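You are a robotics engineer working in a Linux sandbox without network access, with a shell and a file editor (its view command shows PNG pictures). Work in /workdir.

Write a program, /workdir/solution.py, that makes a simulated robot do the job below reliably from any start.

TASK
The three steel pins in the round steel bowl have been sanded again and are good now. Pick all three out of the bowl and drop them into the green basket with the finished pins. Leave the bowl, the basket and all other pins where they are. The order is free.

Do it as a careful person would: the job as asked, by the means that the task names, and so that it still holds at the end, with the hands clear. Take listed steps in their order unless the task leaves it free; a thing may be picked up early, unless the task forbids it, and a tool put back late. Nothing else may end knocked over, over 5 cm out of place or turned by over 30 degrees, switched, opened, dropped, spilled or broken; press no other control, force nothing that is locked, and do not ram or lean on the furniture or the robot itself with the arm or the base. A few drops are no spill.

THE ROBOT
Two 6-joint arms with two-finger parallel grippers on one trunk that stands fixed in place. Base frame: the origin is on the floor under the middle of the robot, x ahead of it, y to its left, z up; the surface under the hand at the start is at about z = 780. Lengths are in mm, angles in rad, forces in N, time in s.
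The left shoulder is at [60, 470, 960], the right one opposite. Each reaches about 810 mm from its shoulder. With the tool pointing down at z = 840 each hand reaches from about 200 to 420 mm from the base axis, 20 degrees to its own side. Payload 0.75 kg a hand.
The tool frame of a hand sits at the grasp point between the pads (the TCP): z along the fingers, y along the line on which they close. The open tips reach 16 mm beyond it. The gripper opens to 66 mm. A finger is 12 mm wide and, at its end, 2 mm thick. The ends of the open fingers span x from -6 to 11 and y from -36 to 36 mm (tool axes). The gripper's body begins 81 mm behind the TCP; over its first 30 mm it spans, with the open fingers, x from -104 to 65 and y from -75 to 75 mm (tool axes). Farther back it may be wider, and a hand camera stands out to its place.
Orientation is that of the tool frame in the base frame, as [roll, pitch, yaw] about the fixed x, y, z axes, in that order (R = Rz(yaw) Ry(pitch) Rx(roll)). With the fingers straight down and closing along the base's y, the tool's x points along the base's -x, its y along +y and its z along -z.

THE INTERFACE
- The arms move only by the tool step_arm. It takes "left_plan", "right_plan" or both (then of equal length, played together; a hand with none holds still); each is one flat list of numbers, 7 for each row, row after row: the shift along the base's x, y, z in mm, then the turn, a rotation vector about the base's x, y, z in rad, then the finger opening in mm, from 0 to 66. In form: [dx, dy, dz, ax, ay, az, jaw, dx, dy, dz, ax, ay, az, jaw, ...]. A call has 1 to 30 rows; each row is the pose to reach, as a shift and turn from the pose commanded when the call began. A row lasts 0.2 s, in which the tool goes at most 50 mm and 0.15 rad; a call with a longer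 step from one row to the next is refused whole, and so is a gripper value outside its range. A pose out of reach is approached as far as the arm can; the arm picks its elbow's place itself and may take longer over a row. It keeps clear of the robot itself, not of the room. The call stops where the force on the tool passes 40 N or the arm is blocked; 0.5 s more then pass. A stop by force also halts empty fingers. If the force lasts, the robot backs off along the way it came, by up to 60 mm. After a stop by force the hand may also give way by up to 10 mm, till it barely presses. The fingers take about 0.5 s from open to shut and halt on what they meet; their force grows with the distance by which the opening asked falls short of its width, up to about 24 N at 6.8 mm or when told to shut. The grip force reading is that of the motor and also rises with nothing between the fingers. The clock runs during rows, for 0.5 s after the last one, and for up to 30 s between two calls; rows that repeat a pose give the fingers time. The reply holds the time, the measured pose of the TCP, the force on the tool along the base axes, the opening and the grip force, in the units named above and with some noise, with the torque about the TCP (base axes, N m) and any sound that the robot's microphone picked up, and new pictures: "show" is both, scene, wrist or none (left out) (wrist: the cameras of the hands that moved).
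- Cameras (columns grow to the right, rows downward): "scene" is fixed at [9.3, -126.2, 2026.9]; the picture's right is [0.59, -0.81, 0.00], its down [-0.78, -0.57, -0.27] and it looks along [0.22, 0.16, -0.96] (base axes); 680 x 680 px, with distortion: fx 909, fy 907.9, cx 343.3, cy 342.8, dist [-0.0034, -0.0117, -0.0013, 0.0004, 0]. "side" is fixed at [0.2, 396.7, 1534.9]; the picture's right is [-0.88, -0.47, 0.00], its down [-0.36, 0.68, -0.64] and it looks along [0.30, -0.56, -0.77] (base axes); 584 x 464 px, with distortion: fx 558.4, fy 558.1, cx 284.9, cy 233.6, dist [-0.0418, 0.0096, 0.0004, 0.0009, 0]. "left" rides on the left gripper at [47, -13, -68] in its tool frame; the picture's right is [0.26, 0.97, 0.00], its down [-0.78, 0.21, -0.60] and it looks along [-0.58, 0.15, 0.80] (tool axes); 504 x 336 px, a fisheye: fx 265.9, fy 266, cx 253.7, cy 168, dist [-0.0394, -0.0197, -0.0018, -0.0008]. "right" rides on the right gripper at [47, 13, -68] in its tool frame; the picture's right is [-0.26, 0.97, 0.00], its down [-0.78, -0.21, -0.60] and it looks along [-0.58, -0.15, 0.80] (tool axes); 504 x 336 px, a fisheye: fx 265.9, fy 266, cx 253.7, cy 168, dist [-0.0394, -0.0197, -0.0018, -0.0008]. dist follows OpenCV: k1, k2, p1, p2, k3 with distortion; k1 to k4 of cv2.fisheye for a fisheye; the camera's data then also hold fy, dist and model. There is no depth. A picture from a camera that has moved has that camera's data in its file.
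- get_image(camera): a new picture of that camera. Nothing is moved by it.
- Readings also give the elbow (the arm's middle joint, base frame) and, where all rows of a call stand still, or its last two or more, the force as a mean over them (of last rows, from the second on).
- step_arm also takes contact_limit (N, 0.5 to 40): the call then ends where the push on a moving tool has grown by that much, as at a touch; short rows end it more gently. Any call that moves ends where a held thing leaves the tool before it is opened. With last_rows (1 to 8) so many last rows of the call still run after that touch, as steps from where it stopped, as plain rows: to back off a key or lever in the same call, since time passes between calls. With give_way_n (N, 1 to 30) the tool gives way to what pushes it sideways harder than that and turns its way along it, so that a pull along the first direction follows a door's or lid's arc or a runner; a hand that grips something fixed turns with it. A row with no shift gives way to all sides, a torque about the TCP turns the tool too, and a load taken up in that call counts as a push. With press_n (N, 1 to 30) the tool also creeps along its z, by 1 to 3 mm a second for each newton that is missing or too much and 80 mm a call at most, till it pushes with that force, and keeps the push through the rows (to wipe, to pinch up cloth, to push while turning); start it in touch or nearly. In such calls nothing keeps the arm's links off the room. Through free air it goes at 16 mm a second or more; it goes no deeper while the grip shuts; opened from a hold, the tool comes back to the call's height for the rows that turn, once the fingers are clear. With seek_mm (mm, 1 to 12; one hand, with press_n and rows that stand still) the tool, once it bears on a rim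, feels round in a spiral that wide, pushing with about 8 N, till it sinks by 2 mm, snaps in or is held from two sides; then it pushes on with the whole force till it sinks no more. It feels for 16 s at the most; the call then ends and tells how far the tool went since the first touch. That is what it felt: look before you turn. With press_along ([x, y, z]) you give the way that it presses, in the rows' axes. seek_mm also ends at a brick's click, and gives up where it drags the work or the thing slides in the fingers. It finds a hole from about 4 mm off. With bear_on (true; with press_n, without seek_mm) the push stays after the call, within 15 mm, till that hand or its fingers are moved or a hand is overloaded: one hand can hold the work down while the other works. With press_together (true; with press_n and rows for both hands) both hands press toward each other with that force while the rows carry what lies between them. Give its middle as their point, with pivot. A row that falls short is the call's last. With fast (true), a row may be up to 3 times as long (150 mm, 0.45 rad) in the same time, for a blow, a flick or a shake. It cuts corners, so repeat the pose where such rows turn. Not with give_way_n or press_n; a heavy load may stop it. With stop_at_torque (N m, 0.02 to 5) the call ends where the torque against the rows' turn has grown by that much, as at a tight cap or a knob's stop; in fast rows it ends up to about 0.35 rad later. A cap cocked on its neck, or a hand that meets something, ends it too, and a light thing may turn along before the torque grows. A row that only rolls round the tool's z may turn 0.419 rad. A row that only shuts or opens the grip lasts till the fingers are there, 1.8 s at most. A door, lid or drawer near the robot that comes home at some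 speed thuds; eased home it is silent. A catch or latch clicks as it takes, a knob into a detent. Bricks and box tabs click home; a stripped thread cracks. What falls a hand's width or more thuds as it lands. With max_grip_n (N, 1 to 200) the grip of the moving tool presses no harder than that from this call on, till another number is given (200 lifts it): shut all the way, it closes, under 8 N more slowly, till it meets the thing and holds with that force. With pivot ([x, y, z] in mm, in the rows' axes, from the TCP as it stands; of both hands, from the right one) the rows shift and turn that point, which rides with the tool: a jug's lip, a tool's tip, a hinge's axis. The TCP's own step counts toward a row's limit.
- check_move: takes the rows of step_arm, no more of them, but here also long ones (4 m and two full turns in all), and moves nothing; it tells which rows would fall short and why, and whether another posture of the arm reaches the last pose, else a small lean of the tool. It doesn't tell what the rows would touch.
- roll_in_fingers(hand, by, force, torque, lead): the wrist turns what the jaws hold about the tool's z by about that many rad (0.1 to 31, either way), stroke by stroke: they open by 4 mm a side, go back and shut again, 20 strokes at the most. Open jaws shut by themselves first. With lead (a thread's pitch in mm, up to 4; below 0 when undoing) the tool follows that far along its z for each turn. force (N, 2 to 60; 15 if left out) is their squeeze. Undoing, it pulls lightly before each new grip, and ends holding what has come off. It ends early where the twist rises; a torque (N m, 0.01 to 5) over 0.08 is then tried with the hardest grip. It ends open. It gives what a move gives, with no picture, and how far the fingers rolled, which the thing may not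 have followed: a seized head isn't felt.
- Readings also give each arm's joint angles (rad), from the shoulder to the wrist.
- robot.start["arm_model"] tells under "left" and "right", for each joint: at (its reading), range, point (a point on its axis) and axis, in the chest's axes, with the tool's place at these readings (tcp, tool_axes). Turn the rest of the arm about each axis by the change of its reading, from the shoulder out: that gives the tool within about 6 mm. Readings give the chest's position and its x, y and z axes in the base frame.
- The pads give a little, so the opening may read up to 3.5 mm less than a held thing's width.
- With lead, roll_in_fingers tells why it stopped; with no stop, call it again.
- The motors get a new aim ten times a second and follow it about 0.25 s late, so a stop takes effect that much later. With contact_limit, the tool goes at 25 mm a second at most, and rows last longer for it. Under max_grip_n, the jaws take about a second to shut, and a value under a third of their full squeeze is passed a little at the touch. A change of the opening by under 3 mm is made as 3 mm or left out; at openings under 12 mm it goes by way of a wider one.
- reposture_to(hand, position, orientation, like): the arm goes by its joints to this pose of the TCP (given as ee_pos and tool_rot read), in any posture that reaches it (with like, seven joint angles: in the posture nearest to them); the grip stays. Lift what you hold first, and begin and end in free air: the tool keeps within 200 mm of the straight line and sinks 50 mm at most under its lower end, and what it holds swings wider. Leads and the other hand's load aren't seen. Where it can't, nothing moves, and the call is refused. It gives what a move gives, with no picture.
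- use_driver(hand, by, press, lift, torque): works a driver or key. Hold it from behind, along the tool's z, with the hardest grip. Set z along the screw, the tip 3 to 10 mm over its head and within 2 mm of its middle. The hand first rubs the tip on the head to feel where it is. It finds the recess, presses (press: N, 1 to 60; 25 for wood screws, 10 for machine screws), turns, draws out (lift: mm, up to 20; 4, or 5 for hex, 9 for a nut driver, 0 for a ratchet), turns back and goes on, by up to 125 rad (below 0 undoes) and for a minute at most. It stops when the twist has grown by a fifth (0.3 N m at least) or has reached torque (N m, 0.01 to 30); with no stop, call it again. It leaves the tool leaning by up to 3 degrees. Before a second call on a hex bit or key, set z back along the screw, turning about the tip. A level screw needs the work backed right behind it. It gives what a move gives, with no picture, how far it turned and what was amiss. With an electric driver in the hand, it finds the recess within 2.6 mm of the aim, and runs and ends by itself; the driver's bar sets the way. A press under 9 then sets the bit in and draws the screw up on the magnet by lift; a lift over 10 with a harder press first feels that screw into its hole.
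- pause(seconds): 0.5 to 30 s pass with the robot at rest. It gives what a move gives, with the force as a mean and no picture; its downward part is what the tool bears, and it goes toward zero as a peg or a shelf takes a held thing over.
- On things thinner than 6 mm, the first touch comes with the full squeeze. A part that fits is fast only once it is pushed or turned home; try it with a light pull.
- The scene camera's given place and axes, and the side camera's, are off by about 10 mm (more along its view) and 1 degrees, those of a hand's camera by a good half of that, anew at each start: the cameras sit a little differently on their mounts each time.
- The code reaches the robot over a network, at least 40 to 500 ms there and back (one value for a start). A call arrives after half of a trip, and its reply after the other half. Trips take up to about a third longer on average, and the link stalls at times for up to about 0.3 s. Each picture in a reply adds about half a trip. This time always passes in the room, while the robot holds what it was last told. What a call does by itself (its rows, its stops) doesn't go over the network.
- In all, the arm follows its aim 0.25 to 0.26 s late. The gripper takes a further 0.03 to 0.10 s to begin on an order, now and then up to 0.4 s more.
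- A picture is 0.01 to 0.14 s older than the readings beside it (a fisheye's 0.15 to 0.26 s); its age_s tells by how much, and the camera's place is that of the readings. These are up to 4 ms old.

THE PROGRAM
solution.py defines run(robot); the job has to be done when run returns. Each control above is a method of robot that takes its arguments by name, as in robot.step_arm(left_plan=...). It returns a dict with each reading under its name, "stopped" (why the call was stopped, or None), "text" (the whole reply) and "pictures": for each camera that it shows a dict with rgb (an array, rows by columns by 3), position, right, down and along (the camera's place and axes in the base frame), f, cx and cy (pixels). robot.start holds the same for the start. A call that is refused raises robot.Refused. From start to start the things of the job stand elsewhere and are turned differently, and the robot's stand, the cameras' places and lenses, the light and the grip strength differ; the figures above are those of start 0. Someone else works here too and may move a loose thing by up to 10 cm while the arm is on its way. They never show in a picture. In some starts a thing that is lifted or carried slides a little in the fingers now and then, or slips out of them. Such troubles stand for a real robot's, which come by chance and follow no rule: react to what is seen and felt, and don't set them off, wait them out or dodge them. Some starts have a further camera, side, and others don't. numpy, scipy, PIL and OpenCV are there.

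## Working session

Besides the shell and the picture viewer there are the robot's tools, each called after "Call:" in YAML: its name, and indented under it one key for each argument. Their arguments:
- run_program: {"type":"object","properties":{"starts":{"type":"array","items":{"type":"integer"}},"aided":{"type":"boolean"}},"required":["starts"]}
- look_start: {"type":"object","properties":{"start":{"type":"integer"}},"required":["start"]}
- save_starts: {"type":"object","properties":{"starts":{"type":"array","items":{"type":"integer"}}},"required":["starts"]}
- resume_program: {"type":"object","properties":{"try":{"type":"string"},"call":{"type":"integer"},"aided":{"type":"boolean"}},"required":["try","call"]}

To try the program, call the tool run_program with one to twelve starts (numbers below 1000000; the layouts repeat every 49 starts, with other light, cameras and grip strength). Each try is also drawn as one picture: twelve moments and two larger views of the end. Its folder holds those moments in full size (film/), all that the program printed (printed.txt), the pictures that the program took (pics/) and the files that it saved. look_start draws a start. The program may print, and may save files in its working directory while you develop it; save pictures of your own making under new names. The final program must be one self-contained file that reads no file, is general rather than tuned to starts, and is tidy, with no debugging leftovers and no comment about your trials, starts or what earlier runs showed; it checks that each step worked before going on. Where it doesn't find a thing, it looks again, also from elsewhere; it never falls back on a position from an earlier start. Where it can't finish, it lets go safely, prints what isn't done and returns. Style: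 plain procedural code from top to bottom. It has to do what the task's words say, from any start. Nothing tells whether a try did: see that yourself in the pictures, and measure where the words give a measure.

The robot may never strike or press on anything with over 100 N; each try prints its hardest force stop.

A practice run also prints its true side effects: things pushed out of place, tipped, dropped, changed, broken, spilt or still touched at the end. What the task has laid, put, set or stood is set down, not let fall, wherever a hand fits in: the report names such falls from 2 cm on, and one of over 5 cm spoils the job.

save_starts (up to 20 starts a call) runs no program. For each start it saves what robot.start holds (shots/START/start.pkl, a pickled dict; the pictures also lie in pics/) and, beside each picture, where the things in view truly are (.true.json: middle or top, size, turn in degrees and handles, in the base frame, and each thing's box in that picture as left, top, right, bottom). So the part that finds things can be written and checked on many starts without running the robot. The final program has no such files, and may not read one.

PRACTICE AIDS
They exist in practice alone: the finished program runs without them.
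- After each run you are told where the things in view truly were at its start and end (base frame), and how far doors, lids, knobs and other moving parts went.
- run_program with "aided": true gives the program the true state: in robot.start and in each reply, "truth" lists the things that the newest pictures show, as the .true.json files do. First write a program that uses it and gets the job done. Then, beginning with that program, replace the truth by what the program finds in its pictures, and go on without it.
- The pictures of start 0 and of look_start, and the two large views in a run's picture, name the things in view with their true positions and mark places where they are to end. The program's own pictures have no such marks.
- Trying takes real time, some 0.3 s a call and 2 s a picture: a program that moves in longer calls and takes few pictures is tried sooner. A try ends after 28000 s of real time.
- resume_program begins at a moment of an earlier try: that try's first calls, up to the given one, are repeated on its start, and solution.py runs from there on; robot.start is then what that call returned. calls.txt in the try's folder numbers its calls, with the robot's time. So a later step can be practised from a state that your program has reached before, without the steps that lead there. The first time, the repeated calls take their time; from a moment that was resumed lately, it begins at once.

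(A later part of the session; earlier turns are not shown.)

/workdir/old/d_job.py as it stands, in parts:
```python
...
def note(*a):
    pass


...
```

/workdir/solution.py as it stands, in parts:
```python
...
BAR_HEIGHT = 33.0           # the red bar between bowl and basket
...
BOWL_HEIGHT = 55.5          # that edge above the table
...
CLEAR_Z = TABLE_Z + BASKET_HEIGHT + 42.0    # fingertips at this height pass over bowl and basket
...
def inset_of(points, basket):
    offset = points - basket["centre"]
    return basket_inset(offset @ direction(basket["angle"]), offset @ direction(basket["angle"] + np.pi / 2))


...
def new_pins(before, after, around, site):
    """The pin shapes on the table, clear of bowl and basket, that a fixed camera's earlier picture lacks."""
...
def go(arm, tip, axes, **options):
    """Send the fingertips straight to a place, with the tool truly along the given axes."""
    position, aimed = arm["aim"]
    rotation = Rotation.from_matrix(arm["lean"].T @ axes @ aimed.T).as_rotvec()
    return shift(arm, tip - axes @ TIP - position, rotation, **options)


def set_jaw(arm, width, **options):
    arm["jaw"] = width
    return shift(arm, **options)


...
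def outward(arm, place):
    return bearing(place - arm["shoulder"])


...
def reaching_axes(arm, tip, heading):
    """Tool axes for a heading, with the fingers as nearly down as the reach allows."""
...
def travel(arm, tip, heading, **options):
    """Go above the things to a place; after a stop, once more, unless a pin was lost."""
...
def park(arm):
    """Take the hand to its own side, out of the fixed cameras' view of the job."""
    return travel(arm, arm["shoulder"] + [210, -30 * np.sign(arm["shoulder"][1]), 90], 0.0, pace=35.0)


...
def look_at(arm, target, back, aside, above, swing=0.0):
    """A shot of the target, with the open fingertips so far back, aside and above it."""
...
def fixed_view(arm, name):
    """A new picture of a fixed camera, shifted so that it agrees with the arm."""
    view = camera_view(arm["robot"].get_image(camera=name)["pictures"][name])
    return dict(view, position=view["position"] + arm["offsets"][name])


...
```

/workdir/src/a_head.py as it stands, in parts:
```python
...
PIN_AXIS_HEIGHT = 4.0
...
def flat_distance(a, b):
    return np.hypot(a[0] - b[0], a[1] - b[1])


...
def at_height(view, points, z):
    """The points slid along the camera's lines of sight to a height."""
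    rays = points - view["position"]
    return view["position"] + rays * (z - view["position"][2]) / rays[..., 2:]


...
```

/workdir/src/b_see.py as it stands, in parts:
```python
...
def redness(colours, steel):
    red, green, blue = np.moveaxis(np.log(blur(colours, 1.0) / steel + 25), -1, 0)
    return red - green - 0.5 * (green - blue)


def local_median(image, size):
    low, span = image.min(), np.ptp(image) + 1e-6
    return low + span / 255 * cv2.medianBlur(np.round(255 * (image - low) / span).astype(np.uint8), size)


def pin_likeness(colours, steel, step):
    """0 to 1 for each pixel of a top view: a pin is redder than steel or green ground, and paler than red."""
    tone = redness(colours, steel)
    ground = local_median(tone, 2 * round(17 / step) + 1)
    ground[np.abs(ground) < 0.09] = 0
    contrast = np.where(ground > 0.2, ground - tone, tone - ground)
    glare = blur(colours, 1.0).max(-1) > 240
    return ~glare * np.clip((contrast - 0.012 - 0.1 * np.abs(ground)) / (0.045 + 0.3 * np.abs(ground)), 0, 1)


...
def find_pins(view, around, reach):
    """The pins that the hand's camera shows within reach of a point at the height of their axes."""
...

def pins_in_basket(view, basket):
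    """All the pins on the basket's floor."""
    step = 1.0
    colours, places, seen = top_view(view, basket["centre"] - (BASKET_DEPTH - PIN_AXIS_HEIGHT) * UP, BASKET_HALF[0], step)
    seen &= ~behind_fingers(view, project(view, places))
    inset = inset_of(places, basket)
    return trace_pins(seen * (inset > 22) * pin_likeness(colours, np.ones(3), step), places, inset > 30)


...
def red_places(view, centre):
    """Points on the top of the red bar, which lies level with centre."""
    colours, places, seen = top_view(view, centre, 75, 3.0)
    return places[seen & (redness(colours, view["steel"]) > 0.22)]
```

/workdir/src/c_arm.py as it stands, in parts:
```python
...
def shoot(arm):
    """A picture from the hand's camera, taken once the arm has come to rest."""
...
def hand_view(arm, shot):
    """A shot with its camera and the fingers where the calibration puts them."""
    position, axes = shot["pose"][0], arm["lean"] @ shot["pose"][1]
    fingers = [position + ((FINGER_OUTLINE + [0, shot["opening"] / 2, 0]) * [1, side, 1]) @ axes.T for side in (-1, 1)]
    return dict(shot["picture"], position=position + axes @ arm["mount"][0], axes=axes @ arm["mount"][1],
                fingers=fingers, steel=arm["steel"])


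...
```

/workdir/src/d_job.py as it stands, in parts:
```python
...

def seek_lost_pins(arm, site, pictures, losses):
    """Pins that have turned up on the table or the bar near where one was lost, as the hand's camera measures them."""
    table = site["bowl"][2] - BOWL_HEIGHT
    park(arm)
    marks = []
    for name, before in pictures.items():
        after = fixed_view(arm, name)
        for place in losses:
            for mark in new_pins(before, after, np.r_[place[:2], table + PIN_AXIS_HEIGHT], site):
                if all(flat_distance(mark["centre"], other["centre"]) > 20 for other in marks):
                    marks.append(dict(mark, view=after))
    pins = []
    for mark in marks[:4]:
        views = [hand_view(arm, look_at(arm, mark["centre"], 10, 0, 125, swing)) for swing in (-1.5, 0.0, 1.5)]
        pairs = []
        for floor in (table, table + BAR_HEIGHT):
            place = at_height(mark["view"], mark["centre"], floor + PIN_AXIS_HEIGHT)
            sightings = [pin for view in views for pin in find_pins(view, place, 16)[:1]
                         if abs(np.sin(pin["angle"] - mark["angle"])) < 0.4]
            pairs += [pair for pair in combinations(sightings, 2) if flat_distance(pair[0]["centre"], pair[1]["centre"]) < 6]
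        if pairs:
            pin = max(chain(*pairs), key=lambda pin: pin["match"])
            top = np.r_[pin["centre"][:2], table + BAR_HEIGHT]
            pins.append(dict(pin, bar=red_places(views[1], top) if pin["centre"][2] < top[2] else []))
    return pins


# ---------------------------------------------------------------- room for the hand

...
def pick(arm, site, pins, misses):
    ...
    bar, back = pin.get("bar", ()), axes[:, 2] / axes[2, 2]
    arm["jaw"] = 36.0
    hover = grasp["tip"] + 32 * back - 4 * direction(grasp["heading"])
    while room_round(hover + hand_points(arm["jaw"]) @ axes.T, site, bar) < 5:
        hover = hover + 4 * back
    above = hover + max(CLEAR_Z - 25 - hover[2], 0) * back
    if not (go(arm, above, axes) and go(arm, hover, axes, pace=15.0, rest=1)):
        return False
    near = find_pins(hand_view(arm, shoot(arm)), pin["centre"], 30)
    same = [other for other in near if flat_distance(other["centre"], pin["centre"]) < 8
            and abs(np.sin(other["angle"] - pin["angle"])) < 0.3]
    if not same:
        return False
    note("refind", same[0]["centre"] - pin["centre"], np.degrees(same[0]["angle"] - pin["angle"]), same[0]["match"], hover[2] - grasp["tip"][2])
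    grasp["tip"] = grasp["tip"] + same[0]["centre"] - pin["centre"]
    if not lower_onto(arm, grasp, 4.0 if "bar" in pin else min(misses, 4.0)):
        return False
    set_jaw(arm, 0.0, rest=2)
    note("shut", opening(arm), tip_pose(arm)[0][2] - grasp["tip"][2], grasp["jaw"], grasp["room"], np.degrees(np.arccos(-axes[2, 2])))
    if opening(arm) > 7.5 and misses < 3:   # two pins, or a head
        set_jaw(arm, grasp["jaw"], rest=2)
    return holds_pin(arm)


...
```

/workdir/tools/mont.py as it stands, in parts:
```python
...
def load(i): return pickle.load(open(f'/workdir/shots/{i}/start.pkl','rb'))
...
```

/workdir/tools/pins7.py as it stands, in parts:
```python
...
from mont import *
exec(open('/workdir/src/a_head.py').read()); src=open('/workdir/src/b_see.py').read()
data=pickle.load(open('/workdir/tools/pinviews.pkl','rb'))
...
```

```bash
cd /workdir && python3 - <<'EOF'
p='src/b_see.py'; s=open(p).read()
s=s.replace("np.where(ground > 0.2, ground - tone, tone - ground)","np.where(ground > 0.13, ground - tone, tone - ground)")
s=s.replace('''    return places[seen & (redness(colours, view["steel"]) > 0.22)]''','''    return places[seen & (local_median(redness(colours, view["steel"]), 5) > 0.13)]''')
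s=s.replace('''def pins_in_basket(view, basket):''','''def find_again(view, pin, reach, slack):
    """The clearest pin within reach of where one is expected and turned much like it, or None."""
    return next((other for other in find_pins(view, pin["centre"], 30)
                 if flat_distance(other["centre"], pin["centre"]) < reach
                 and abs(np.sin(other["angle"] - pin["angle"])) < slack), None)


def pins_in_basket(view, basket):''')
open(p,'w').write(s)
p='src/d_job.py'; s=open(p).read()
s=s.replace('''            place = at_height(mark["view"], mark["centre"], floor + PIN_AXIS_HEIGHT)
            sightings = [pin for view in views for pin in find_pins(view, place, 16)[:1]
                         if abs(np.sin(pin["angle"] - mark["angle"])) < 0.4]
            pairs += [pair for pair in combinations(sightings, 2) if flat_distance(pair[0]["centre"], pair[1]["centre"]) < 6]
''','''            expected = dict(mark, centre=at_height(mark["view"], mark["centre"], floor + PIN_AXIS_HEIGHT))
            sightings = filter(None, [find_again(view, expected, 16, 0.4) for view in views])
            pairs += [pair for pair in combinations(sightings, 2) if flat_distance(pair[0]["centre"], pair[1]["centre"]) < 6]
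''')
s=s.replace('''    near = find_pins(hand_view(arm, shoot(arm)), pin["centre"], 30)
    same = [other for other in near if flat_distance(other["centre"], pin["centre"]) < 8
            and abs(np.sin(other["angle"] - pin["angle"])) < 0.3]
    if not same:
        return False
    note("refind", same[0]["centre"] - pin["centre"], np.degrees(same[0]["angle"] - pin["angle"]), same[0]["match"], hover[2] - grasp["tip"][2])
    grasp["tip"] = grasp["tip"] + same[0]["centre"] - pin["centre"]
''','''    seen = find_again(hand_view(arm, shoot(arm)), pin, 8, 0.3)
    if seen is None:
        return False
    note("refind", seen["centre"] - pin["centre"], np.degrees(seen["angle"] - pin["angle"]), seen["match"], hover[2] - grasp["tip"][2])
    grasp["tip"] = grasp["tip"] + seen["centre"] - pin["centre"]
''')
open(p,'w').write(s)
EOF
cat > tools/onbar3.py <<'EOF'
import pickle,sys,numpy as np
exec(''.join(open(f'/workdir/src/{n}').read() for n in ('a_head.py','b_see.py')))
np.set_printoptions(linewidth=200,precision=2,suppress=True)
L=pickle.load(open('/workdir/runs/012_start57/log.pkl','rb'))
i0=[i for i,l in enumerate(L) if l[0]=='fn' and l[1]=='new_pins'][0]
for l in [l for l in L[i0:] if l[0]=='fn' and l[1]=='find_pins']:
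    view,around,reach=l[2]
    print(around,find_again(view,{'centre':around,'angle':1.3},16,0.4), len(red_places(view,around)))
EOF
python3 tools/onbar3.py; grep -h SLIP runs/012_start*/notes.txt
```

```text
[281.98   1.1  786.21] {'centre': array([291.98,  -3.4 , 786.21]), 'angle': np.float64(1.3805514852954528), 'match': np.float64(0.5071353912353516)} 362
[281.98   1.1  786.21] None 366
[281.98   1.1  786.21] None 420
[285.18   8.22 819.21] {'centre': array([283.69,   5.71, 819.21]), 'angle': np.float64(1.3779190236278045), 'match': np.float64(0.5754866003990173)} 331
[285.18   8.22 819.21] {'centre': array([285.18,  10.21, 819.21]), 'angle': np.float64(1.464429255983878), 'match': np.float64(0.35623690485954285)} 336
[285.18   8.22 819.21] {'centre': array([284.18,   8.22, 819.21]), 'angle': np.float64(1.4660765716752369), 'match': np.float64(0.797710657119751)} 328
[300.98  38.52 786.21] None 483
[300.98  38.52 786.21] None 440
[300.98  38.52 786.21] None 377
[281.88  13.14 819.21] {'centre': array([284.38,   4.63, 819.21]), 'angle': np.float64(1.3888750242832604), 'match': np.float64(0.612584114074707)} 341
[281.88  13.14 819.21] {'centre': array([284.38,   5.64, 819.21]), 'angle': np.float64(1.411356816555577), 'match': np.float64(0.5244781970977783)} 293
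[281.88  13.14 819.21] {'centre': array([283.94,   5.66, 819.21]), 'angle': np.float64(1.4609422284682183), 'match': np.float64(0.8382428884506226)} 266
#41 t57 SLIP carry 0.49 (285.40, 5.50, 910.50) 0.00
#77 t118 SLIP lift 0.54 (304.40, -103.90, 851.50) 0.00
#41 t66 SLIP carry 0.48 (373.90, -14.40, 910.30) 0.00
#76 t134 SLIP lift 0.93 (370.20, -103.70, 885.10) 0.00
#60 t97 SLIP lift 0.69 (372.00, -112.20, 861.20) 0.00
#80 t134 SLIP carry 0.30 (385.20, -51.20, 927.70) 0.00
#40 t51 SLIP lift 0.88 (291.70, -60.20, 881.80) 0.00
#59 t82 SLIP carry 0.43 (350.50, 18.00, 924.80) 0.00
#61 t89 SLIP carry 0.20 (339.60, -68.70, 909.80) 0.00
#77 t117 SLIP lift 0.74 (305.60, -117.50, 869.80) 0.00
#40 t57 SLIP carry 0.37 (315.60, -91.30, 909.80) 0.00
#78 t122 SLIP lift 0.82 (308.40, -158.60, 878.60) 0.00
```

```bash
cd /workdir && ls shots | head -40 | paste -sd' '; python3 -c "
import json,glob
for s in (0,8,9):
    for f in glob.glob(f'shots/{s}/**/*scene*.true.json',recursive=True):
        t=json.load(open(f))
        print(f); 
        for x in (t if isinstance(t,list) else t.get('things',t)): print('  ',{k:v for k,v in x.items() if k!='box'})
" | cut -c1-220 | head -60
```

```text
0 1 10 11 12 13 14 15 16 17 18 19 2 3 4 5 6 7 8 9
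shots/0/pics/000_scene.true.json
   {'name': 'rejected pin', 'centre': [296.0, -102.0, 788.0], 'size': [32.0, 11.0, 11.0], 'yaw': -82.0, 'tilt': 4, 'foot_top_z': [782.0, 795.0]}
   {'name': 'green basket', 'centre': [371.0, 129.0, 817.0], 'size': [229.0, 355.0, 74.0], 'yaw': 87.0, 'tilt': 0, 'foot_top_z': [780.0, 854.0]}
   {'name': 'rejected pin', 'centre': [310.0, -107.0, 788.0], 'size': [32.0, 11.0, 11.0], 'yaw': 95.0, 'tilt': 4, 'foot_top_z': [782.0, 795.0]}
   {'name': 'rejected pin', 'centre': [324.0, -105.0, 788.0], 'size': [32.0, 11.0, 11.0], 'yaw': -96.0, 'tilt': 4, 'foot_top_z': [782.0, 795.0]}
   {'name': 'finished pin', 'centre': [351.0, 96.0, 787.0], 'size': [32.0, 11.0, 11.0], 'yaw': 91.0, 'tilt': 4, 'foot_top_z': [781.0, 794.0]}
   {'name': 'finished pin', 'centre': [366.0, 152.0, 787.0], 'size': [32.0, 11.0, 11.0], 'yaw': 34.0, 'tilt': 4, 'foot_top_z': [781.0, 794.0]}
   {'name': 'finished pin', 'centre': [379.0, 105.0, 787.0], 'size': [32.0, 11.0, 11.0], 'yaw': 167.0, 'tilt': 4, 'foot_top_z': [781.0, 794.0]}
   {'name': 'finished pin', 'centre': [387.0, 175.0, 787.0], 'size': [32.0, 11.0, 11.0], 'yaw': -169.0, 'tilt': 4, 'foot_top_z': [781.0, 794.0]}
   {'name': 'rough pin', 'centre': [389.0, -259.0, 795.0], 'size': [32.0, 11.0, 11.0], 'yaw': -165.0, 'tilt': 95, 'foot_top_z': [785.0, 804.0]}
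   {'name': 'rough pin', 'centre': [393.0, -268.0, 796.0], 'size': [32.0, 11.0, 11.0], 'yaw': -170.0, 'tilt': 23, 'foot_top_z': [787.0, 805.0]}
   {'name': 'rough pin', 'centre': [415.0, -245.0, 800.0], 'size': [32.0, 11.0, 11.0], 'yaw': -138.0, 'tilt': 30, 'foot_top_z': [788.0, 811.0]}
   {'name': 'rough pin', 'centre': [357.0, -257.0, 788.0], 'size': [32.0, 11.0, 11.0], 'yaw': -153.0, 'tilt': 23, 'foot_top_z': [776.0, 799.0]}
   {'name': 'rough pin', 'centre': [403.0, -234.0, 793.0], 'size': [32.0, 11.0, 11.0], 'yaw': 30.0, 'tilt': 39, 'foot_top_z': [784.0, 801.0]}
   {'name': 'rough pin', 'centre': [409.0, -258.0, 793.0], 'size': [32.0, 11.0, 11.0], 'yaw': -72.0, 'tilt': 18, 'foot_top_z': [783.0, 803.0]}
   {'name': 'rough pin', 'centre': [422.0, -258.0, 797.0], 'size': [32.0, 11.0, 11.0], 'yaw': -93.0, 'tilt': 48, 'foot_top_z': [783.0, 812.0]}
   {'name': 'rough pin', 'centre': [352.0, -241.0, 784.0], 'size': [32.0, 11.0, 11.0], 'yaw': 62.0, 'tilt': 4, 'foot_top_z': [778.0, 791.0]}
shots/8/pics/000_scene.true.json
   {'name': 'rejected pin', 'centre': [296.0, -102.0, 788.0], 'size': [32.0, 11.0, 11.0], 'yaw': -82.0, 'tilt': 4, 'foot_top_z': [782.0, 795.0]}
   {'name': 'green basket', 'centre': [393.0, 179.0, 817.0], 'size': [229.0, 355.0, 74.0], 'yaw': 92.0, 'tilt': 0, 'foot_top_z': [780.0, 854.0]}
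   {'name': 'rejected pin', 'centre': [310.0, -107.0, 788.0], 'size': [32.0, 11.0, 11.0], 'yaw': 95.0, 'tilt': 4, 'foot_top_z': [782.0, 795.0]}
   {'name': 'rejected pin', 'centre': [324.0, -105.0, 788.0], 'size': [32.0, 11.0, 11.0], 'yaw': -96.0, 'tilt': 4, 'foot_top_z': [782.0, 795.0]}
   {'name': 'finished pin', 'centre': [376.0, 144.0, 787.0], 'size': [32.0, 11.0, 11.0], 'yaw': 96.0, 'tilt': 4, 'foot_top_z': [781.0, 794.0]}
   {'name': 'finished pin', 'centre': [403.0, 155.0, 787.0], 'size': [32.0, 11.0, 11.0], 'yaw': 172.0, 'tilt': 4, 'foot_top_z': [781.0, 794.0]}
   {'name': 'finished pin', 'centre': [386.0, 201.0, 787.0], 'size': [32.0, 11.0, 11.0], 'yaw': 39.0, 'tilt': 4, 'foot_top_z': [781.0, 794.0]}
   {'name': 'steel bowl', 'centre': [310.0, -105.0, 809.0], 'size': [158.0, 154.0, 58.0], 'yaw': -90.0, 'tilt': 0, 'foot_top_z': [780.0, 838.0]}
   {'name': 'finished pin', 'centre': [405.0, 226.0, 787.0], 'size': [32.0, 11.0, 11.0], 'yaw': -165.0, 'tilt': 4, 'foot_top_z': [781.0, 794.0]}
   {'name': 'rough pin', 'centre': [366.0, -175.0, 784.0], 'size': [32.0, 11.0, 11.0], 'yaw': -156.0, 'tilt': 4, 'foot_top_z': [778.0, 791.0]}
   {'name': 'rough pin', 'centre': [352.0, -241.0, 784.0], 'size': [32.0, 11.0, 11.0], 'yaw': 62.0, 'tilt': 4, 'foot_top_z': [778.0, 791.0]}
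   {'name': 'rough pin', 'centre': [357.0, -257.0, 788.0], 'size': [32.0, 11.0, 11.0], 'yaw': -153.0, 'tilt': 23, 'foot_top_z': [776.0, 799.0]}
   {'name': 'rough pin', 'centre': [389.0, -259.0, 795.0], 'size': [32.0, 11.0, 11.0], 'yaw': -165.0, 'tilt': 95, 'foot_top_z': [785.0, 804.0]}
   {'name': 'rough pin', 'centre': [403.0, -234.0, 793.0], 'size': [32.0, 11.0, 11.0], 'yaw': 30.0, 'tilt': 39, 'foot_top_z': [784.0, 801.0]}
   {'name': 'rough pin', 'centre': [415.0, -245.0, 800.0], 'size': [32.0, 11.0, 11.0], 'yaw': -138.0, 'tilt': 30, 'foot_top_z': [788.0, 811.0]}
   {'name': 'rough pin', 'centre': [393.0, -268.0, 796.0], 'size': [32.0, 11.0, 11.0], 'yaw': -170.0, 'tilt': 23, 'foot_top_z': [787.0, 805.0]}
shots/9/pics/000_scene.true.json
   {'name': 'rejected pin', 'centre': [346.0, -102.0, 788.0], 'size': [32.0, 11.0, 11.0], 'yaw': -82.0, 'tilt': 4, 'foot_top_z': [782.0, 795.0]}
   {'name': 'green basket', 'centre': [527.0, 161.0, 817.0], 'size': [229.0, 355.0, 74.0], 'yaw': 91.0, 'tilt': 0, 'foot_top_z': [780.0, 854.0]}
   {'name': 'rejected pin', 'centre': [360.0, -107.0, 788.0], 'size': [32.0, 11.0, 11.0], 'yaw': 95.0, 'tilt': 4, 'foot_top_z': [782.0, 795.0]}
   {'name': 'rejected pin', 'centre': [374.0, -105.0, 788.0], 'size': [32.0, 11.0, 11.0], 'yaw': -96.0, 'tilt': 4, 'foot_top_z': [782.0, 795.0]}
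   {'name': 'rough pin', 'centre': [407.0, -257.0, 788.0], 'size': [32.0, 11.0, 11.0], 'yaw': -153.0, 'tilt': 23, 'foot_top_z': [776.0, 799.0]}
   {'name': 'rough pin', 'centre': [402.0, -241.0, 784.0], 'size': [32.0, 11.0, 11.0], 'yaw': 62.0, 'tilt': 4, 'foot_top_z': [778.0, 791.0]}
   {'name': 'rough pin', 'centre': [439.0, -259.0, 795.0], 'size': [32.0, 11.0, 11.0], 'yaw': -165.0, 'tilt': 95, 'foot_top_z': [785.0, 804.0]}
   {'name': 'rough pin', 'centre': [443.0, -268.0, 796.0], 'size': [32.0, 11.0, 11.0], 'yaw': -170.0, 'tilt': 23, 'foot_top_z': [787.0, 805.0]}
   {'name': 'steel bowl', 'centre': [360.0, -105.0, 809.0], 'size': [158.0, 154.0, 58.0], 'yaw': -90.0, 'tilt': 0, 'foot_top_z': [780.0, 838.0]}
   {'name': 'rough pin', 'centre': [453.0, -234.0, 793.0], 'size': [32.0, 11.0, 11.0], 'yaw': 30.0, 'tilt': 39, 'foot_top_z': [784.0, 801.0]}
   {'name': 'rough pin', 'centre': [465.0, -245.0, 800.0], 'size': [32.0, 11.0, 11.0], 'yaw': -138.0, 'tilt': 30, 'foot_top_z': [788.0, 811.0]}
   {'name': 'rough pin', 'centre': [410.0, -269.0, 784.0], 'size': [32.0, 11.0, 11.0], 'yaw': -146.0, 'tilt': 16, 'foot_top_z': [777.0, 792.0]}
   {'name': 'rough pin', 'centre': [426.0, -254.0, 784.0], 'size': [32.0, 11.0, 11.0], 'yaw': -32.0, 'tilt': 5, 'foot_top_z': [778.0, 791.0]}
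   {'name': 'rough pin', 'centre': [431.0, -270.0, 787.0], 'size': [32.0, 11.0, 11.0], 'yaw': 20.0, 'tilt': 46, 'foot_top_z': [775.0, 799.0]}
   {'name': 'rough pin', 'centre': [416.0, -175.0, 784.0], 'size': [32.0, 11.0, 11.0], 'yaw': -156.0, 'tilt': 4, 'foot_top_z': [778.0, 791.0]}
   {'name': 'rough pin', 'centre': [438.0, -236.0, 784.0], 'size': [32.0, 11.0, 11.0], 'yaw': -9.0, 'tilt': 15, 'foot_top_z': [777.0, 792.0]}
```

View /workdir/start0/pics/000_scene.png

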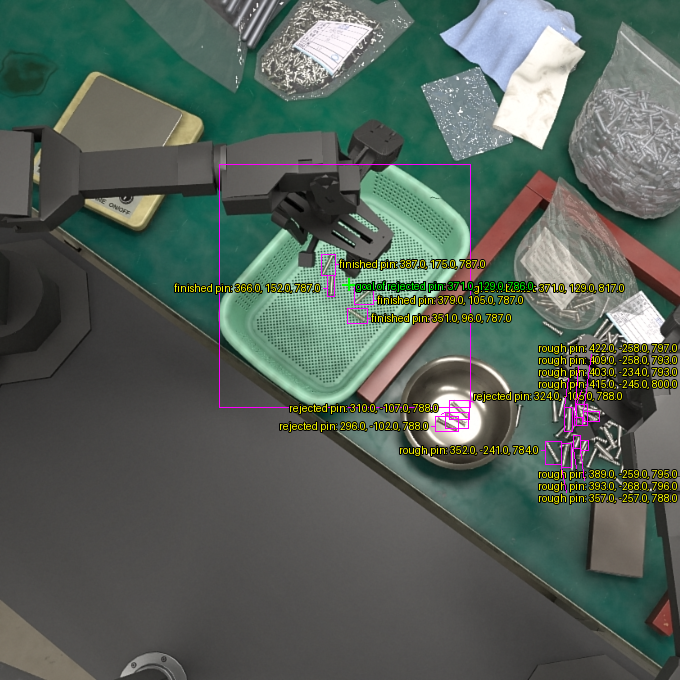

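```bash
cd /workdir && python3 - <<'EOF'
p='src/d_job.py'; s=open(p).read()
old=s[s.index("def seek_lost_pins("):s.index("# ---------------------------------------------------------------- room for the hand")]
new='''def seek_lost_pins(arm, site, pictures, losses):
    """A pin that has turned up on the table or the bar near where one was lost, measured by the hand's camera."""
    table = site["bowl"][2] - BOWL_HEIGHT
    park(arm)
    marks = []
    for name, before in pictures.items():
        after = fixed_view(arm, name)
        for place in losses:
            for mark in new_pins(before, after, np.r_[place[:2], table + PIN_AXIS_HEIGHT], site):
                if all(flat_distance(mark["centre"], other["centre"]) > 20 for other in marks):
                    marks.append(dict(mark, view=after))
    for mark in marks[:4]:
        views = [hand_view(arm, look_at(arm, mark["centre"], 10, 0, 125, swing)) for swing in (-1.5, 0.0, 1.5)]
        pairs = []
        for floor in (table, table + BAR_HEIGHT):
            expected = dict(mark, centre=at_height(mark["view"], mark["centre"], floor + PIN_AXIS_HEIGHT))
            sightings = filter(None, [find_again(view, expected, 16, 0.4) for view in views])
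            pairs += [pair for pair in combinations(sightings, 2) if flat_distance(pair[0]["centre"], pair[1]["centre"]) < 6]
        if pairs:
            pin = max(chain(*pairs), key=lambda pin: pin["match"])
            top = np.r_[pin["centre"][:2], table + BAR_HEIGHT]
            return [dict(pin, bar=red_places(views[1], top) if pin["centre"][2] < top[2] else [])]
    return []


'''
s=s.replace(old,new); open(p,'w').write(s)
EOF
cat > tools/hook_lay.py <<'EOF'

# dev hook: the first pin is let go low over the bar or the mat
_SITE={}
_deliver0=deliver
def deliver(arm,site):
    if _SITE: return _deliver0(arm,site)
    _SITE["done"]=1
    b=site["bowl"]; k=site["basket"]; table=b[2]-BOWL_HEIGHT
    gap=[y for y in np.arange(0,120,2.) if inset_of(np.array([b[0],y,0]),k)<0]
    import os,random; random.seed(os.urandom(8))
    if gap and gap[-1]>70: spot=np.array([b[0],(gap[-1]+32)/2,table+BAR_HEIGHT+12]); kind="mat"
    else: spot=np.array([b[0]+random.uniform(-10,10),b[1]+112,table+BAR_HEIGHT+8]); kind="bar"
    h=outward(arm,spot)+random.uniform(-1.0,1.0)
    travel(arm,np.r_[spot[:2],CLEAR_Z],h); go(arm,spot,reaching_axes(arm,spot,h),pace=10,rest=1)
    set_jaw(arm,14.0,rest=2); set_jaw(arm,0.0,rest=1) if False else None
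    go(arm,np.r_[spot[:2],CLEAR_Z],reaching_axes(arm,spot,h),pace=14)
    note("SLIP",kind,spot,gap[-1] if gap else None,h)
    return False
_TRACE=("pick","put_back","seek_lost_pins","lower_onto","seek_bowl")
EOF
cat src/[a-d]_*.py tools/hook_lay.py tools/devwrap.py > solution.py; python3 -c "import ast;ast.parse(open('solution.py').read())"
```

```text
(no output)
```

Call:
run_program:
  starts: [147,155,156,150,152,159]

```text
start 147: the program ran to its end; ended at 250 s after 124 calls; force stops 0; side effects: none; picture: runs/016_start147/film.png
truly, at the start (base frame, mm): rejected pin middle [296.0, -102.0, 788.0], turned -82.0 degrees; green basket middle [371.0, 129.0, 817.0], turned 87.0 degrees; rejected pin middle [310.0, -107.0, 788.0], turned 95.0 degrees; rejected pin middle [324.0, -105.0, 788.0], turned -96.0 degrees; rough pin middle [392.0, -268.0, 796.0], turned -170.0 degrees; rough pin middle [389.0, -259.0, 795.0], turned -165.0 degrees; rough pin middle [415.0, -246.0, 800.0], turned -138.0 degrees; rough pin middle [421.0, -258.0, 797.0], turned -93.0 degrees; rough pin middle [409.0, -258.0, 793.0], turned -72.0 degrees; rough pin middle [428.0, -249.0, 798.0], turned 120.0 degrees; rough pin middle [393.0, -263.0, 789.0], turned 113.0 degrees; rough pin middle [381.0, -270.0, 787.0], turned 20.0 degrees; rough pin middle [357.0, -257.0, 788.0], turned -153.0 degrees; rough pin middle [403.0, -234.0, 793.0], turned 30.0 degrees; rough pin middle [414.0, -293.0, 791.0], turned 60.0 degrees; rough pin middle [394.0, -299.0, 789.0], turned -104.0 degrees
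truly, at the end (base frame, mm): rejected pin middle [312.0, 5.0, 818.0], turned -169.0 degrees; green basket middle [372.0, 135.0, 817.0], turned 87.0 degrees; rejected pin middle [274.0, 79.0, 787.0], turned 67.0 degrees; rejected pin middle [255.0, 79.0, 787.0], turned -111.0 degrees; on-off key middle [289.0, 469.0, 817.0], slid to -0.0 (shut 0.0, open 2.0); tare key middle [282.0, 505.0, 817.0], slid to -0.0 (shut 0.0, open 2.0); parts scale middle [342.0, 537.0, 802.0], turned -80.0 degrees; sanding sponge middle [305.0, -372.0, 793.0]; rough pin middle [390.0, -381.0, 784.0], turned 125.0 degrees; rough pin middle [371.0, -343.0, 784.0], turned 83.0 degrees; rough pin middle [388.0, -365.0, 784.0], turned -47.0 degrees; rough pin middle [393.0, -353.0, 784.0], turned 128.0 degrees; rough pin middle [429.0, -435.0, 784.0], turned 35.0 degrees; rough pin middle [418.0, -380.0, 784.0], turned 59.0 degrees; rough pin middle [415.0, -368.0, 784.0], turned 47.0 degrees; rough pin middle [412.0, -344.0, 784.0], turned 80.0 degrees
truly, parts that move: on-off key slides from 0 (shut) to 2 (open) mm: -0 at the start, -0 to -0 on the way, -0 at the end; tare key slides from 0 (shut) to 2 (open) mm: -0 at the start, -0 to -0 on the way, -0 at the end
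Not done: 2 of 3 pins are seen in the basket; the bowl is empty and no lost pin is in sight.

start 155: the program ran to its end; ended at 200 s after 121 calls; force stops 0; side effects: none; picture: runs/016_start155/film.png
truly, at the start (base frame, mm): rejected pin middle [296.0, -102.0, 788.0], turned -82.0 degrees; green basket middle [393.0, 179.0, 817.0], turned 92.0 degrees; rejected pin middle [310.0, -107.0, 788.0], turned 95.0 degrees; rejected pin middle [324.0, -105.0, 788.0], turned -96.0 degrees; finished pin middle [376.0, 144.0, 787.0], turned 96.0 degrees; steel bowl middle [310.0, -105.0, 809.0], turned -90.0 degrees; finished pin middle [403.0, 155.0, 787.0], turned 172.0 degrees; finished pin middle [386.0, 201.0, 787.0], turned 39.0 degrees; rough pin middle [366.0, -175.0, 784.0], turned -156.0 degrees; rough pin middle [352.0, -241.0, 784.0], turned 62.0 degrees; rough pin middle [357.0, -257.0, 788.0], turned -153.0 degrees; rough pin middle [389.0, -259.0, 795.0], turned -165.0 degrees; rough pin middle [403.0, -234.0, 793.0], turned 30.0 degrees; rough pin middle [415.0, -245.0, 800.0], turned -138.0 degrees; rough pin middle [393.0, -268.0, 796.0], turned -170.0 degrees; rough pin middle [376.0, -254.0, 784.0], turned -32.0 degrees
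truly, at the end (base frame, mm): rejected pin middle [278.0, 110.0, 787.0], turned -112.0 degrees; green basket middle [393.0, 179.0, 817.0], turned 92.0 degrees; rejected pin middle [299.0, 111.0, 787.0], turned 67.0 degrees; rejected pin middle [322.0, 109.0, 787.0], turned -115.0 degrees; on-off key middle [289.0, 469.0, 817.0], slid to -0.0 (shut 0.0, open 2.0); tare key middle [282.0, 505.0, 817.0], slid to -0.0 (shut 0.0, open 2.0); sanding sponge middle [305.0, -372.0, 793.0]; parts scale middle [342.0, 537.0, 802.0], turned -80.0 degrees; rough pin middle [390.0, -381.0, 784.0], turned 125.0 degrees; rough pin middle [371.0, -343.0, 784.0], turned 83.0 degrees; rough pin middle [388.0, -365.0, 784.0], turned -47.0 degrees; rough pin middle [393.0, -353.0, 784.0], turned 128.0 degrees; rough pin middle [429.0, -435.0, 784.0], turned 35.0 degrees; rough pin middle [418.0, -379.0, 784.0], turned 59.0 degrees; rough pin middle [415.0, -368.0, 784.0], turned 47.0 degrees; rough pin middle [412.0, -344.0, 784.0], turned 80.0 degrees
truly, parts that move: on-off key slides from 0 (shut) to 2 (open) mm: -0 at the start, -0 to -0 on the way, -0 at the end; tare key slides from 0 (shut) to 2 (open) mm: -0 at the start, -0 to -0 on the way, -0 at the end
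Done: all three pins are in the basket.

start 156: the program ran to its end; ended at 186 s after 113 calls; force stops 0; side effects: none; picture: runs/016_start156/film.png
truly, at the start (base frame, mm): rejected pin middle [346.0, -102.0, 788.0], turned -82.0 degrees; green basket middle [527.0, 161.0, 817.0], turned 91.0 degrees; rejected pin middle [360.0, -107.0, 788.0], turned 95.0 degrees; rejected pin middle [374.0, -105.0, 788.0], turned -96.0 degrees; steel bowl middle [360.0, -105.0, 809.0], turned -90.0 degrees; rough pin middle [402.0, -241.0, 784.0], turned 62.0 degrees; rough pin middle [407.0, -257.0, 788.0], turned -153.0 degrees; rough pin middle [416.0, -175.0, 784.0], turned -156.0 degrees; rough pin middle [439.0, -259.0, 795.0], turned -165.0 degrees; rough pin middle [410.0, -269.0, 784.0], turned -146.0 degrees; rough pin middle [442.0, -268.0, 796.0], turned -170.0 degrees; rough pin middle [426.0, -254.0, 784.0], turned -32.0 degrees; rough pin middle [453.0, -234.0, 793.0], turned 30.0 degrees; rough pin middle [431.0, -270.0, 787.0], turned 20.0 degrees; rough pin middle [438.0, -236.0, 784.0], turned -9.0 degrees; rough pin middle [465.0, -246.0, 800.0], turned -138.0 degrees
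truly, at the end (base frame, mm): rejected pin middle [416.0, 137.0, 787.0], turned -121.0 degrees; green basket middle [527.0, 161.0, 817.0], turned 91.0 degrees; rejected pin middle [440.0, 105.0, 787.0], turned 56.0 degrees; rejected pin middle [414.0, 102.0, 787.0], turned -122.0 degrees; on-off key middle [339.0, 469.0, 817.0], slid to -0.0 (shut 0.0, open 2.0); tare key middle [332.0, 505.0, 817.0], slid to -0.0 (shut 0.0, open 2.0); sanding sponge middle [355.0, -372.0, 793.0]; parts scale middle [392.0, 537.0, 802.0], turned -80.0 degrees; rough pin middle [421.0, -343.0, 784.0], turned 83.0 degrees; rough pin middle [440.0, -381.0, 784.0], turned 125.0 degrees; rough pin middle [438.0, -365.0, 784.0], turned -47.0 degrees; rough pin middle [443.0, -353.0, 784.0], turned 128.0 degrees; rough pin middle [468.0, -380.0, 784.0], turned 59.0 degrees; rough pin middle [465.0, -368.0, 784.0], turned 47.0 degrees; rough pin middle [479.0, -435.0, 784.0], turned 35.0 degrees; rough pin middle [448.0, -329.0, 784.0], turned -161.0 degrees
truly, parts that move: on-off key slides from 0 (shut) to 2 (open) mm: -0 at the start, -0 to -0 on the way, -0 at the end; tare key slides from 0 (shut) to 2 (open) mm: -0 at the start, -0 to -0 on the way, -0 at the end
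Done: all three pins are in the basket.

start 150: the program ran to its end; ended at 220 s after 127 calls; force stops 0; side effects: none; picture: runs/016_start150/film.png
truly, at the start (base frame, mm): rejected pin middle [296.0, -52.0, 788.0], turned -82.0 degrees; green basket middle [508.0, 218.0, 817.0], turned -85.0 degrees; rejected pin middle [310.0, -57.0, 788.0], turned 95.0 degrees; rejected pin middle [324.0, -55.0, 788.0], turned -96.0 degrees; steel bowl middle [310.0, -55.0, 809.0], turned -90.0 degrees; finished pin middle [496.0, 242.0, 787.0], turned -4.0 degrees; finished pin middle [498.0, 171.0, 787.0], turned 19.0 degrees; finished pin middle [516.0, 197.0, 787.0], turned -138.0 degrees; finished pin middle [523.0, 254.0, 787.0], turned -81.0 degrees; rough pin middle [366.0, -125.0, 784.0], turned -156.0 degrees; rough pin middle [352.0, -191.0, 784.0], turned 62.0 degrees; rough pin middle [357.0, -207.0, 788.0], turned -153.0 degrees; rough pin middle [403.0, -184.0, 793.0], turned 30.0 degrees; rough pin middle [402.0, -162.0, 784.0], turned 36.0 degrees; rough pin middle [389.0, -209.0, 795.0], turned -165.0 degrees; rough pin middle [388.0, -186.0, 784.0], turned -9.0 degrees
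truly, at the end (base frame, mm): rejected pin middle [399.0, 180.0, 787.0], turned 63.0 degrees; green basket middle [508.0, 218.0, 817.0], turned -85.0 degrees; rejected pin middle [433.0, 167.0, 787.0], turned 60.0 degrees; rejected pin middle [407.0, 157.0, 787.0], turned -118.0 degrees; on-off key middle [289.0, 519.0, 817.0], slid to -0.0 (shut 0.0, open 2.0); tare key middle [282.0, 555.0, 817.0], slid to -0.0 (shut 0.0, open 2.0); sanding sponge middle [305.0, -322.0, 793.0]; parts scale middle [342.0, 587.0, 802.0], turned -80.0 degrees; rough pin middle [390.0, -331.0, 784.0], turned 125.0 degrees; rough pin middle [429.0, -385.0, 784.0], turned 35.0 degrees; rough pin middle [388.0, -315.0, 784.0], turned -47.0 degrees; pink rag middle [359.0, -590.0, 783.0], its own corners [[305.0, -546.0, 781.0], [303.0, -551.0, 783.0], [304.0, -553.0, 784.0], [307.0, -548.0, 787.0]], 27% lying open; rough pin middle [371.0, -293.0, 784.0], turned 83.0 degrees; rough pin middle [418.0, -329.0, 784.0], turned 59.0 degrees; rough pin middle [393.0, -303.0, 784.0], turned 128.0 degrees; rough pin middle [415.0, -318.0, 784.0], turned 47.0 degrees
truly, parts that move: on-off key slides from 0 (shut) to 2 (open) mm: -0 at the start, -0 to -0 on the way, -0 at the end; tare key slides from 0 (shut) to 2 (open) mm: -0 at the start, -0 to -0 on the way, -0 at the end
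Done: all three pins are in the basket.

start 152: the program ran to its end; ended at 241 s after 122 calls; force stops 0; side effects: none; picture: runs/016_start152/film.png
truly, at the start (base frame, mm): rejected pin middle [296.0, -102.0, 788.0], turned -82.0 degrees; green basket middle [462.0, 121.0, 817.0], turned 90.0 degrees; rejected pin middle [310.0, -107.0, 788.0], turned 95.0 degrees; rejected pin middle [324.0, -105.0, 788.0], turned -96.0 degrees; rough pin middle [415.0, -245.0, 800.0], turned -138.0 degrees; rough pin middle [428.0, -249.0, 798.0], turned 120.0 degrees; rough pin middle [422.0, -258.0, 797.0], turned -93.0 degrees; rough pin middle [393.0, -268.0, 796.0], turned -170.0 degrees; rough pin middle [450.0, -233.0, 799.0], turned -2.0 degrees; rough pin middle [464.0, -253.0, 799.0], turned 166.0 degrees; rough pin middle [389.0, -259.0, 795.0], turned -165.0 degrees; rough pin middle [409.0, -258.0, 793.0], turned -72.0 degrees; rough pin middle [414.0, -293.0, 791.0], turned 60.0 degrees; rough pin middle [439.0, -227.0, 796.0], turned 30.0 degrees; rough pin middle [412.0, -241.0, 792.0], turned 56.0 degrees; rough pin middle [459.0, -268.0, 793.0], turned -27.0 degrees
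truly, at the end (base frame, mm): rejected pin middle [315.0, 17.0, 818.0], turned 56.0 degrees; green basket middle [462.0, 122.0, 817.0], turned 90.0 degrees; rejected pin middle [370.0, 69.0, 787.0], turned 58.0 degrees; rejected pin middle [350.0, 70.0, 787.0], turned -120.0 degrees; on-off key middle [289.0, 469.0, 817.0], slid to -0.0 (shut 0.0, open 2.0); tare key middle [282.0, 505.0, 817.0], slid to -0.0 (shut 0.0, open 2.0); sanding sponge middle [305.0, -372.0, 793.0]; parts scale middle [342.0, 537.0, 802.0], turned -80.0 degrees; rough pin middle [390.0, -381.0, 784.0], turned 125.0 degrees; rough pin middle [388.0, -365.0, 784.0], turned -47.0 degrees; rough pin middle [371.0, -343.0, 784.0], turned 83.0 degrees; rough pin middle [393.0, -353.0, 784.0], turned 128.0 degrees; rough pin middle [429.0, -435.0, 784.0], turned 35.0 degrees; rough pin middle [418.0, -379.0, 784.0], turned 59.0 degrees; rough pin middle [415.0, -368.0, 784.0], turned 47.0 degrees; rough pin middle [412.0, -344.0, 784.0], turned 80.0 degrees
truly, parts that move: on-off key slides from 0 (shut) to 2 (open) mm: -0 at the start, -0 to -0 on the way, -0 at the end; tare key slides from 0 (shut) to 2 (open) mm: -0 at the start, -0 to -0 on the way, -0 at the end
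Not done: 2 of 3 pins are seen in the basket; the bowl is empty and no lost pin is in sight.

start 159: the program ran to its end; ended at 427 s after 196 calls; force stops 0; side effects: none; picture: runs/016_start159/film.png
truly, at the start (base frame, mm): rejected pin middle [296.0, -102.0, 788.0], turned -82.0 degrees; green basket middle [495.0, 142.0, 817.0], turned 86.0 degrees; rejected pin middle [310.0, -107.0, 788.0], turned 95.0 degrees; rejected pin middle [324.0, -105.0, 788.0], turned -96.0 degrees; finished pin middle [474.0, 109.0, 787.0], turned 90.0 degrees; finished pin middle [491.0, 165.0, 787.0], turned 32.0 degrees; finished pin middle [502.0, 117.0, 787.0], turned 166.0 degrees; steel bowl middle [310.0, -105.0, 809.0], turned -90.0 degrees; finished pin middle [513.0, 187.0, 787.0], turned -171.0 degrees; open pin bag middle [558.0, -119.0, 881.0]; rough pin middle [357.0, -257.0, 788.0], turned -153.0 degrees; rough pin middle [389.0, -259.0, 795.0], turned -165.0 degrees; rough pin middle [352.0, -241.0, 784.0], turned 62.0 degrees; rough pin middle [392.0, -268.0, 796.0], turned -170.0 degrees; rough pin middle [415.0, -246.0, 800.0], turned -138.0 degrees; rough pin middle [403.0, -234.0, 793.0], turned 30.0 degrees
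truly, at the end (base frame, mm): rejected pin middle [337.0, 79.0, 784.0], turned -21.0 degrees; green basket middle [495.0, 142.0, 817.0], turned 85.0 degrees; rejected pin middle [379.0, 93.0, 787.0], turned 59.0 degrees; rejected pin middle [403.0, 91.0, 787.0], turned -123.0 degrees; on-off key middle [289.0, 469.0, 817.0], slid to -0.0 (shut 0.0, open 2.0); tare key middle [282.0, 505.0, 817.0], slid to -0.0 (shut 0.0, open 2.0); sanding sponge middle [305.0, -372.0, 793.0]; parts scale middle [342.0, 537.0, 802.0], turned -80.0 degrees; rough pin middle [390.0, -381.0, 784.0], turned 125.0 degrees; rough pin middle [388.0, -365.0, 784.0], turned -47.0 degrees; rough pin middle [371.0, -343.0, 784.0], turned 83.0 degrees; rough pin middle [393.0, -353.0, 784.0], turned 128.0 degrees; rough pin middle [429.0, -435.0, 784.0], turned 35.0 degrees; rough pin middle [418.0, -380.0, 784.0], turned 59.0 degrees; rough pin middle [415.0, -368.0, 784.0], turned 47.0 degrees; rough pin middle [412.0, -344.0, 784.0], turned 80.0 degrees
truly, parts that move: on-off key slides from 0 (shut) to 2 (open) mm: -0 at the start, -0 to -0 on the way, -0 at the end; tare key slides from 0 (shut) to 2 (open) mm: -0 at the start, -0 to -0 on the way, -0 at the end
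Not done: 2 of 3 pins are seen in the basket; a pin could not be grasped and carried.
```

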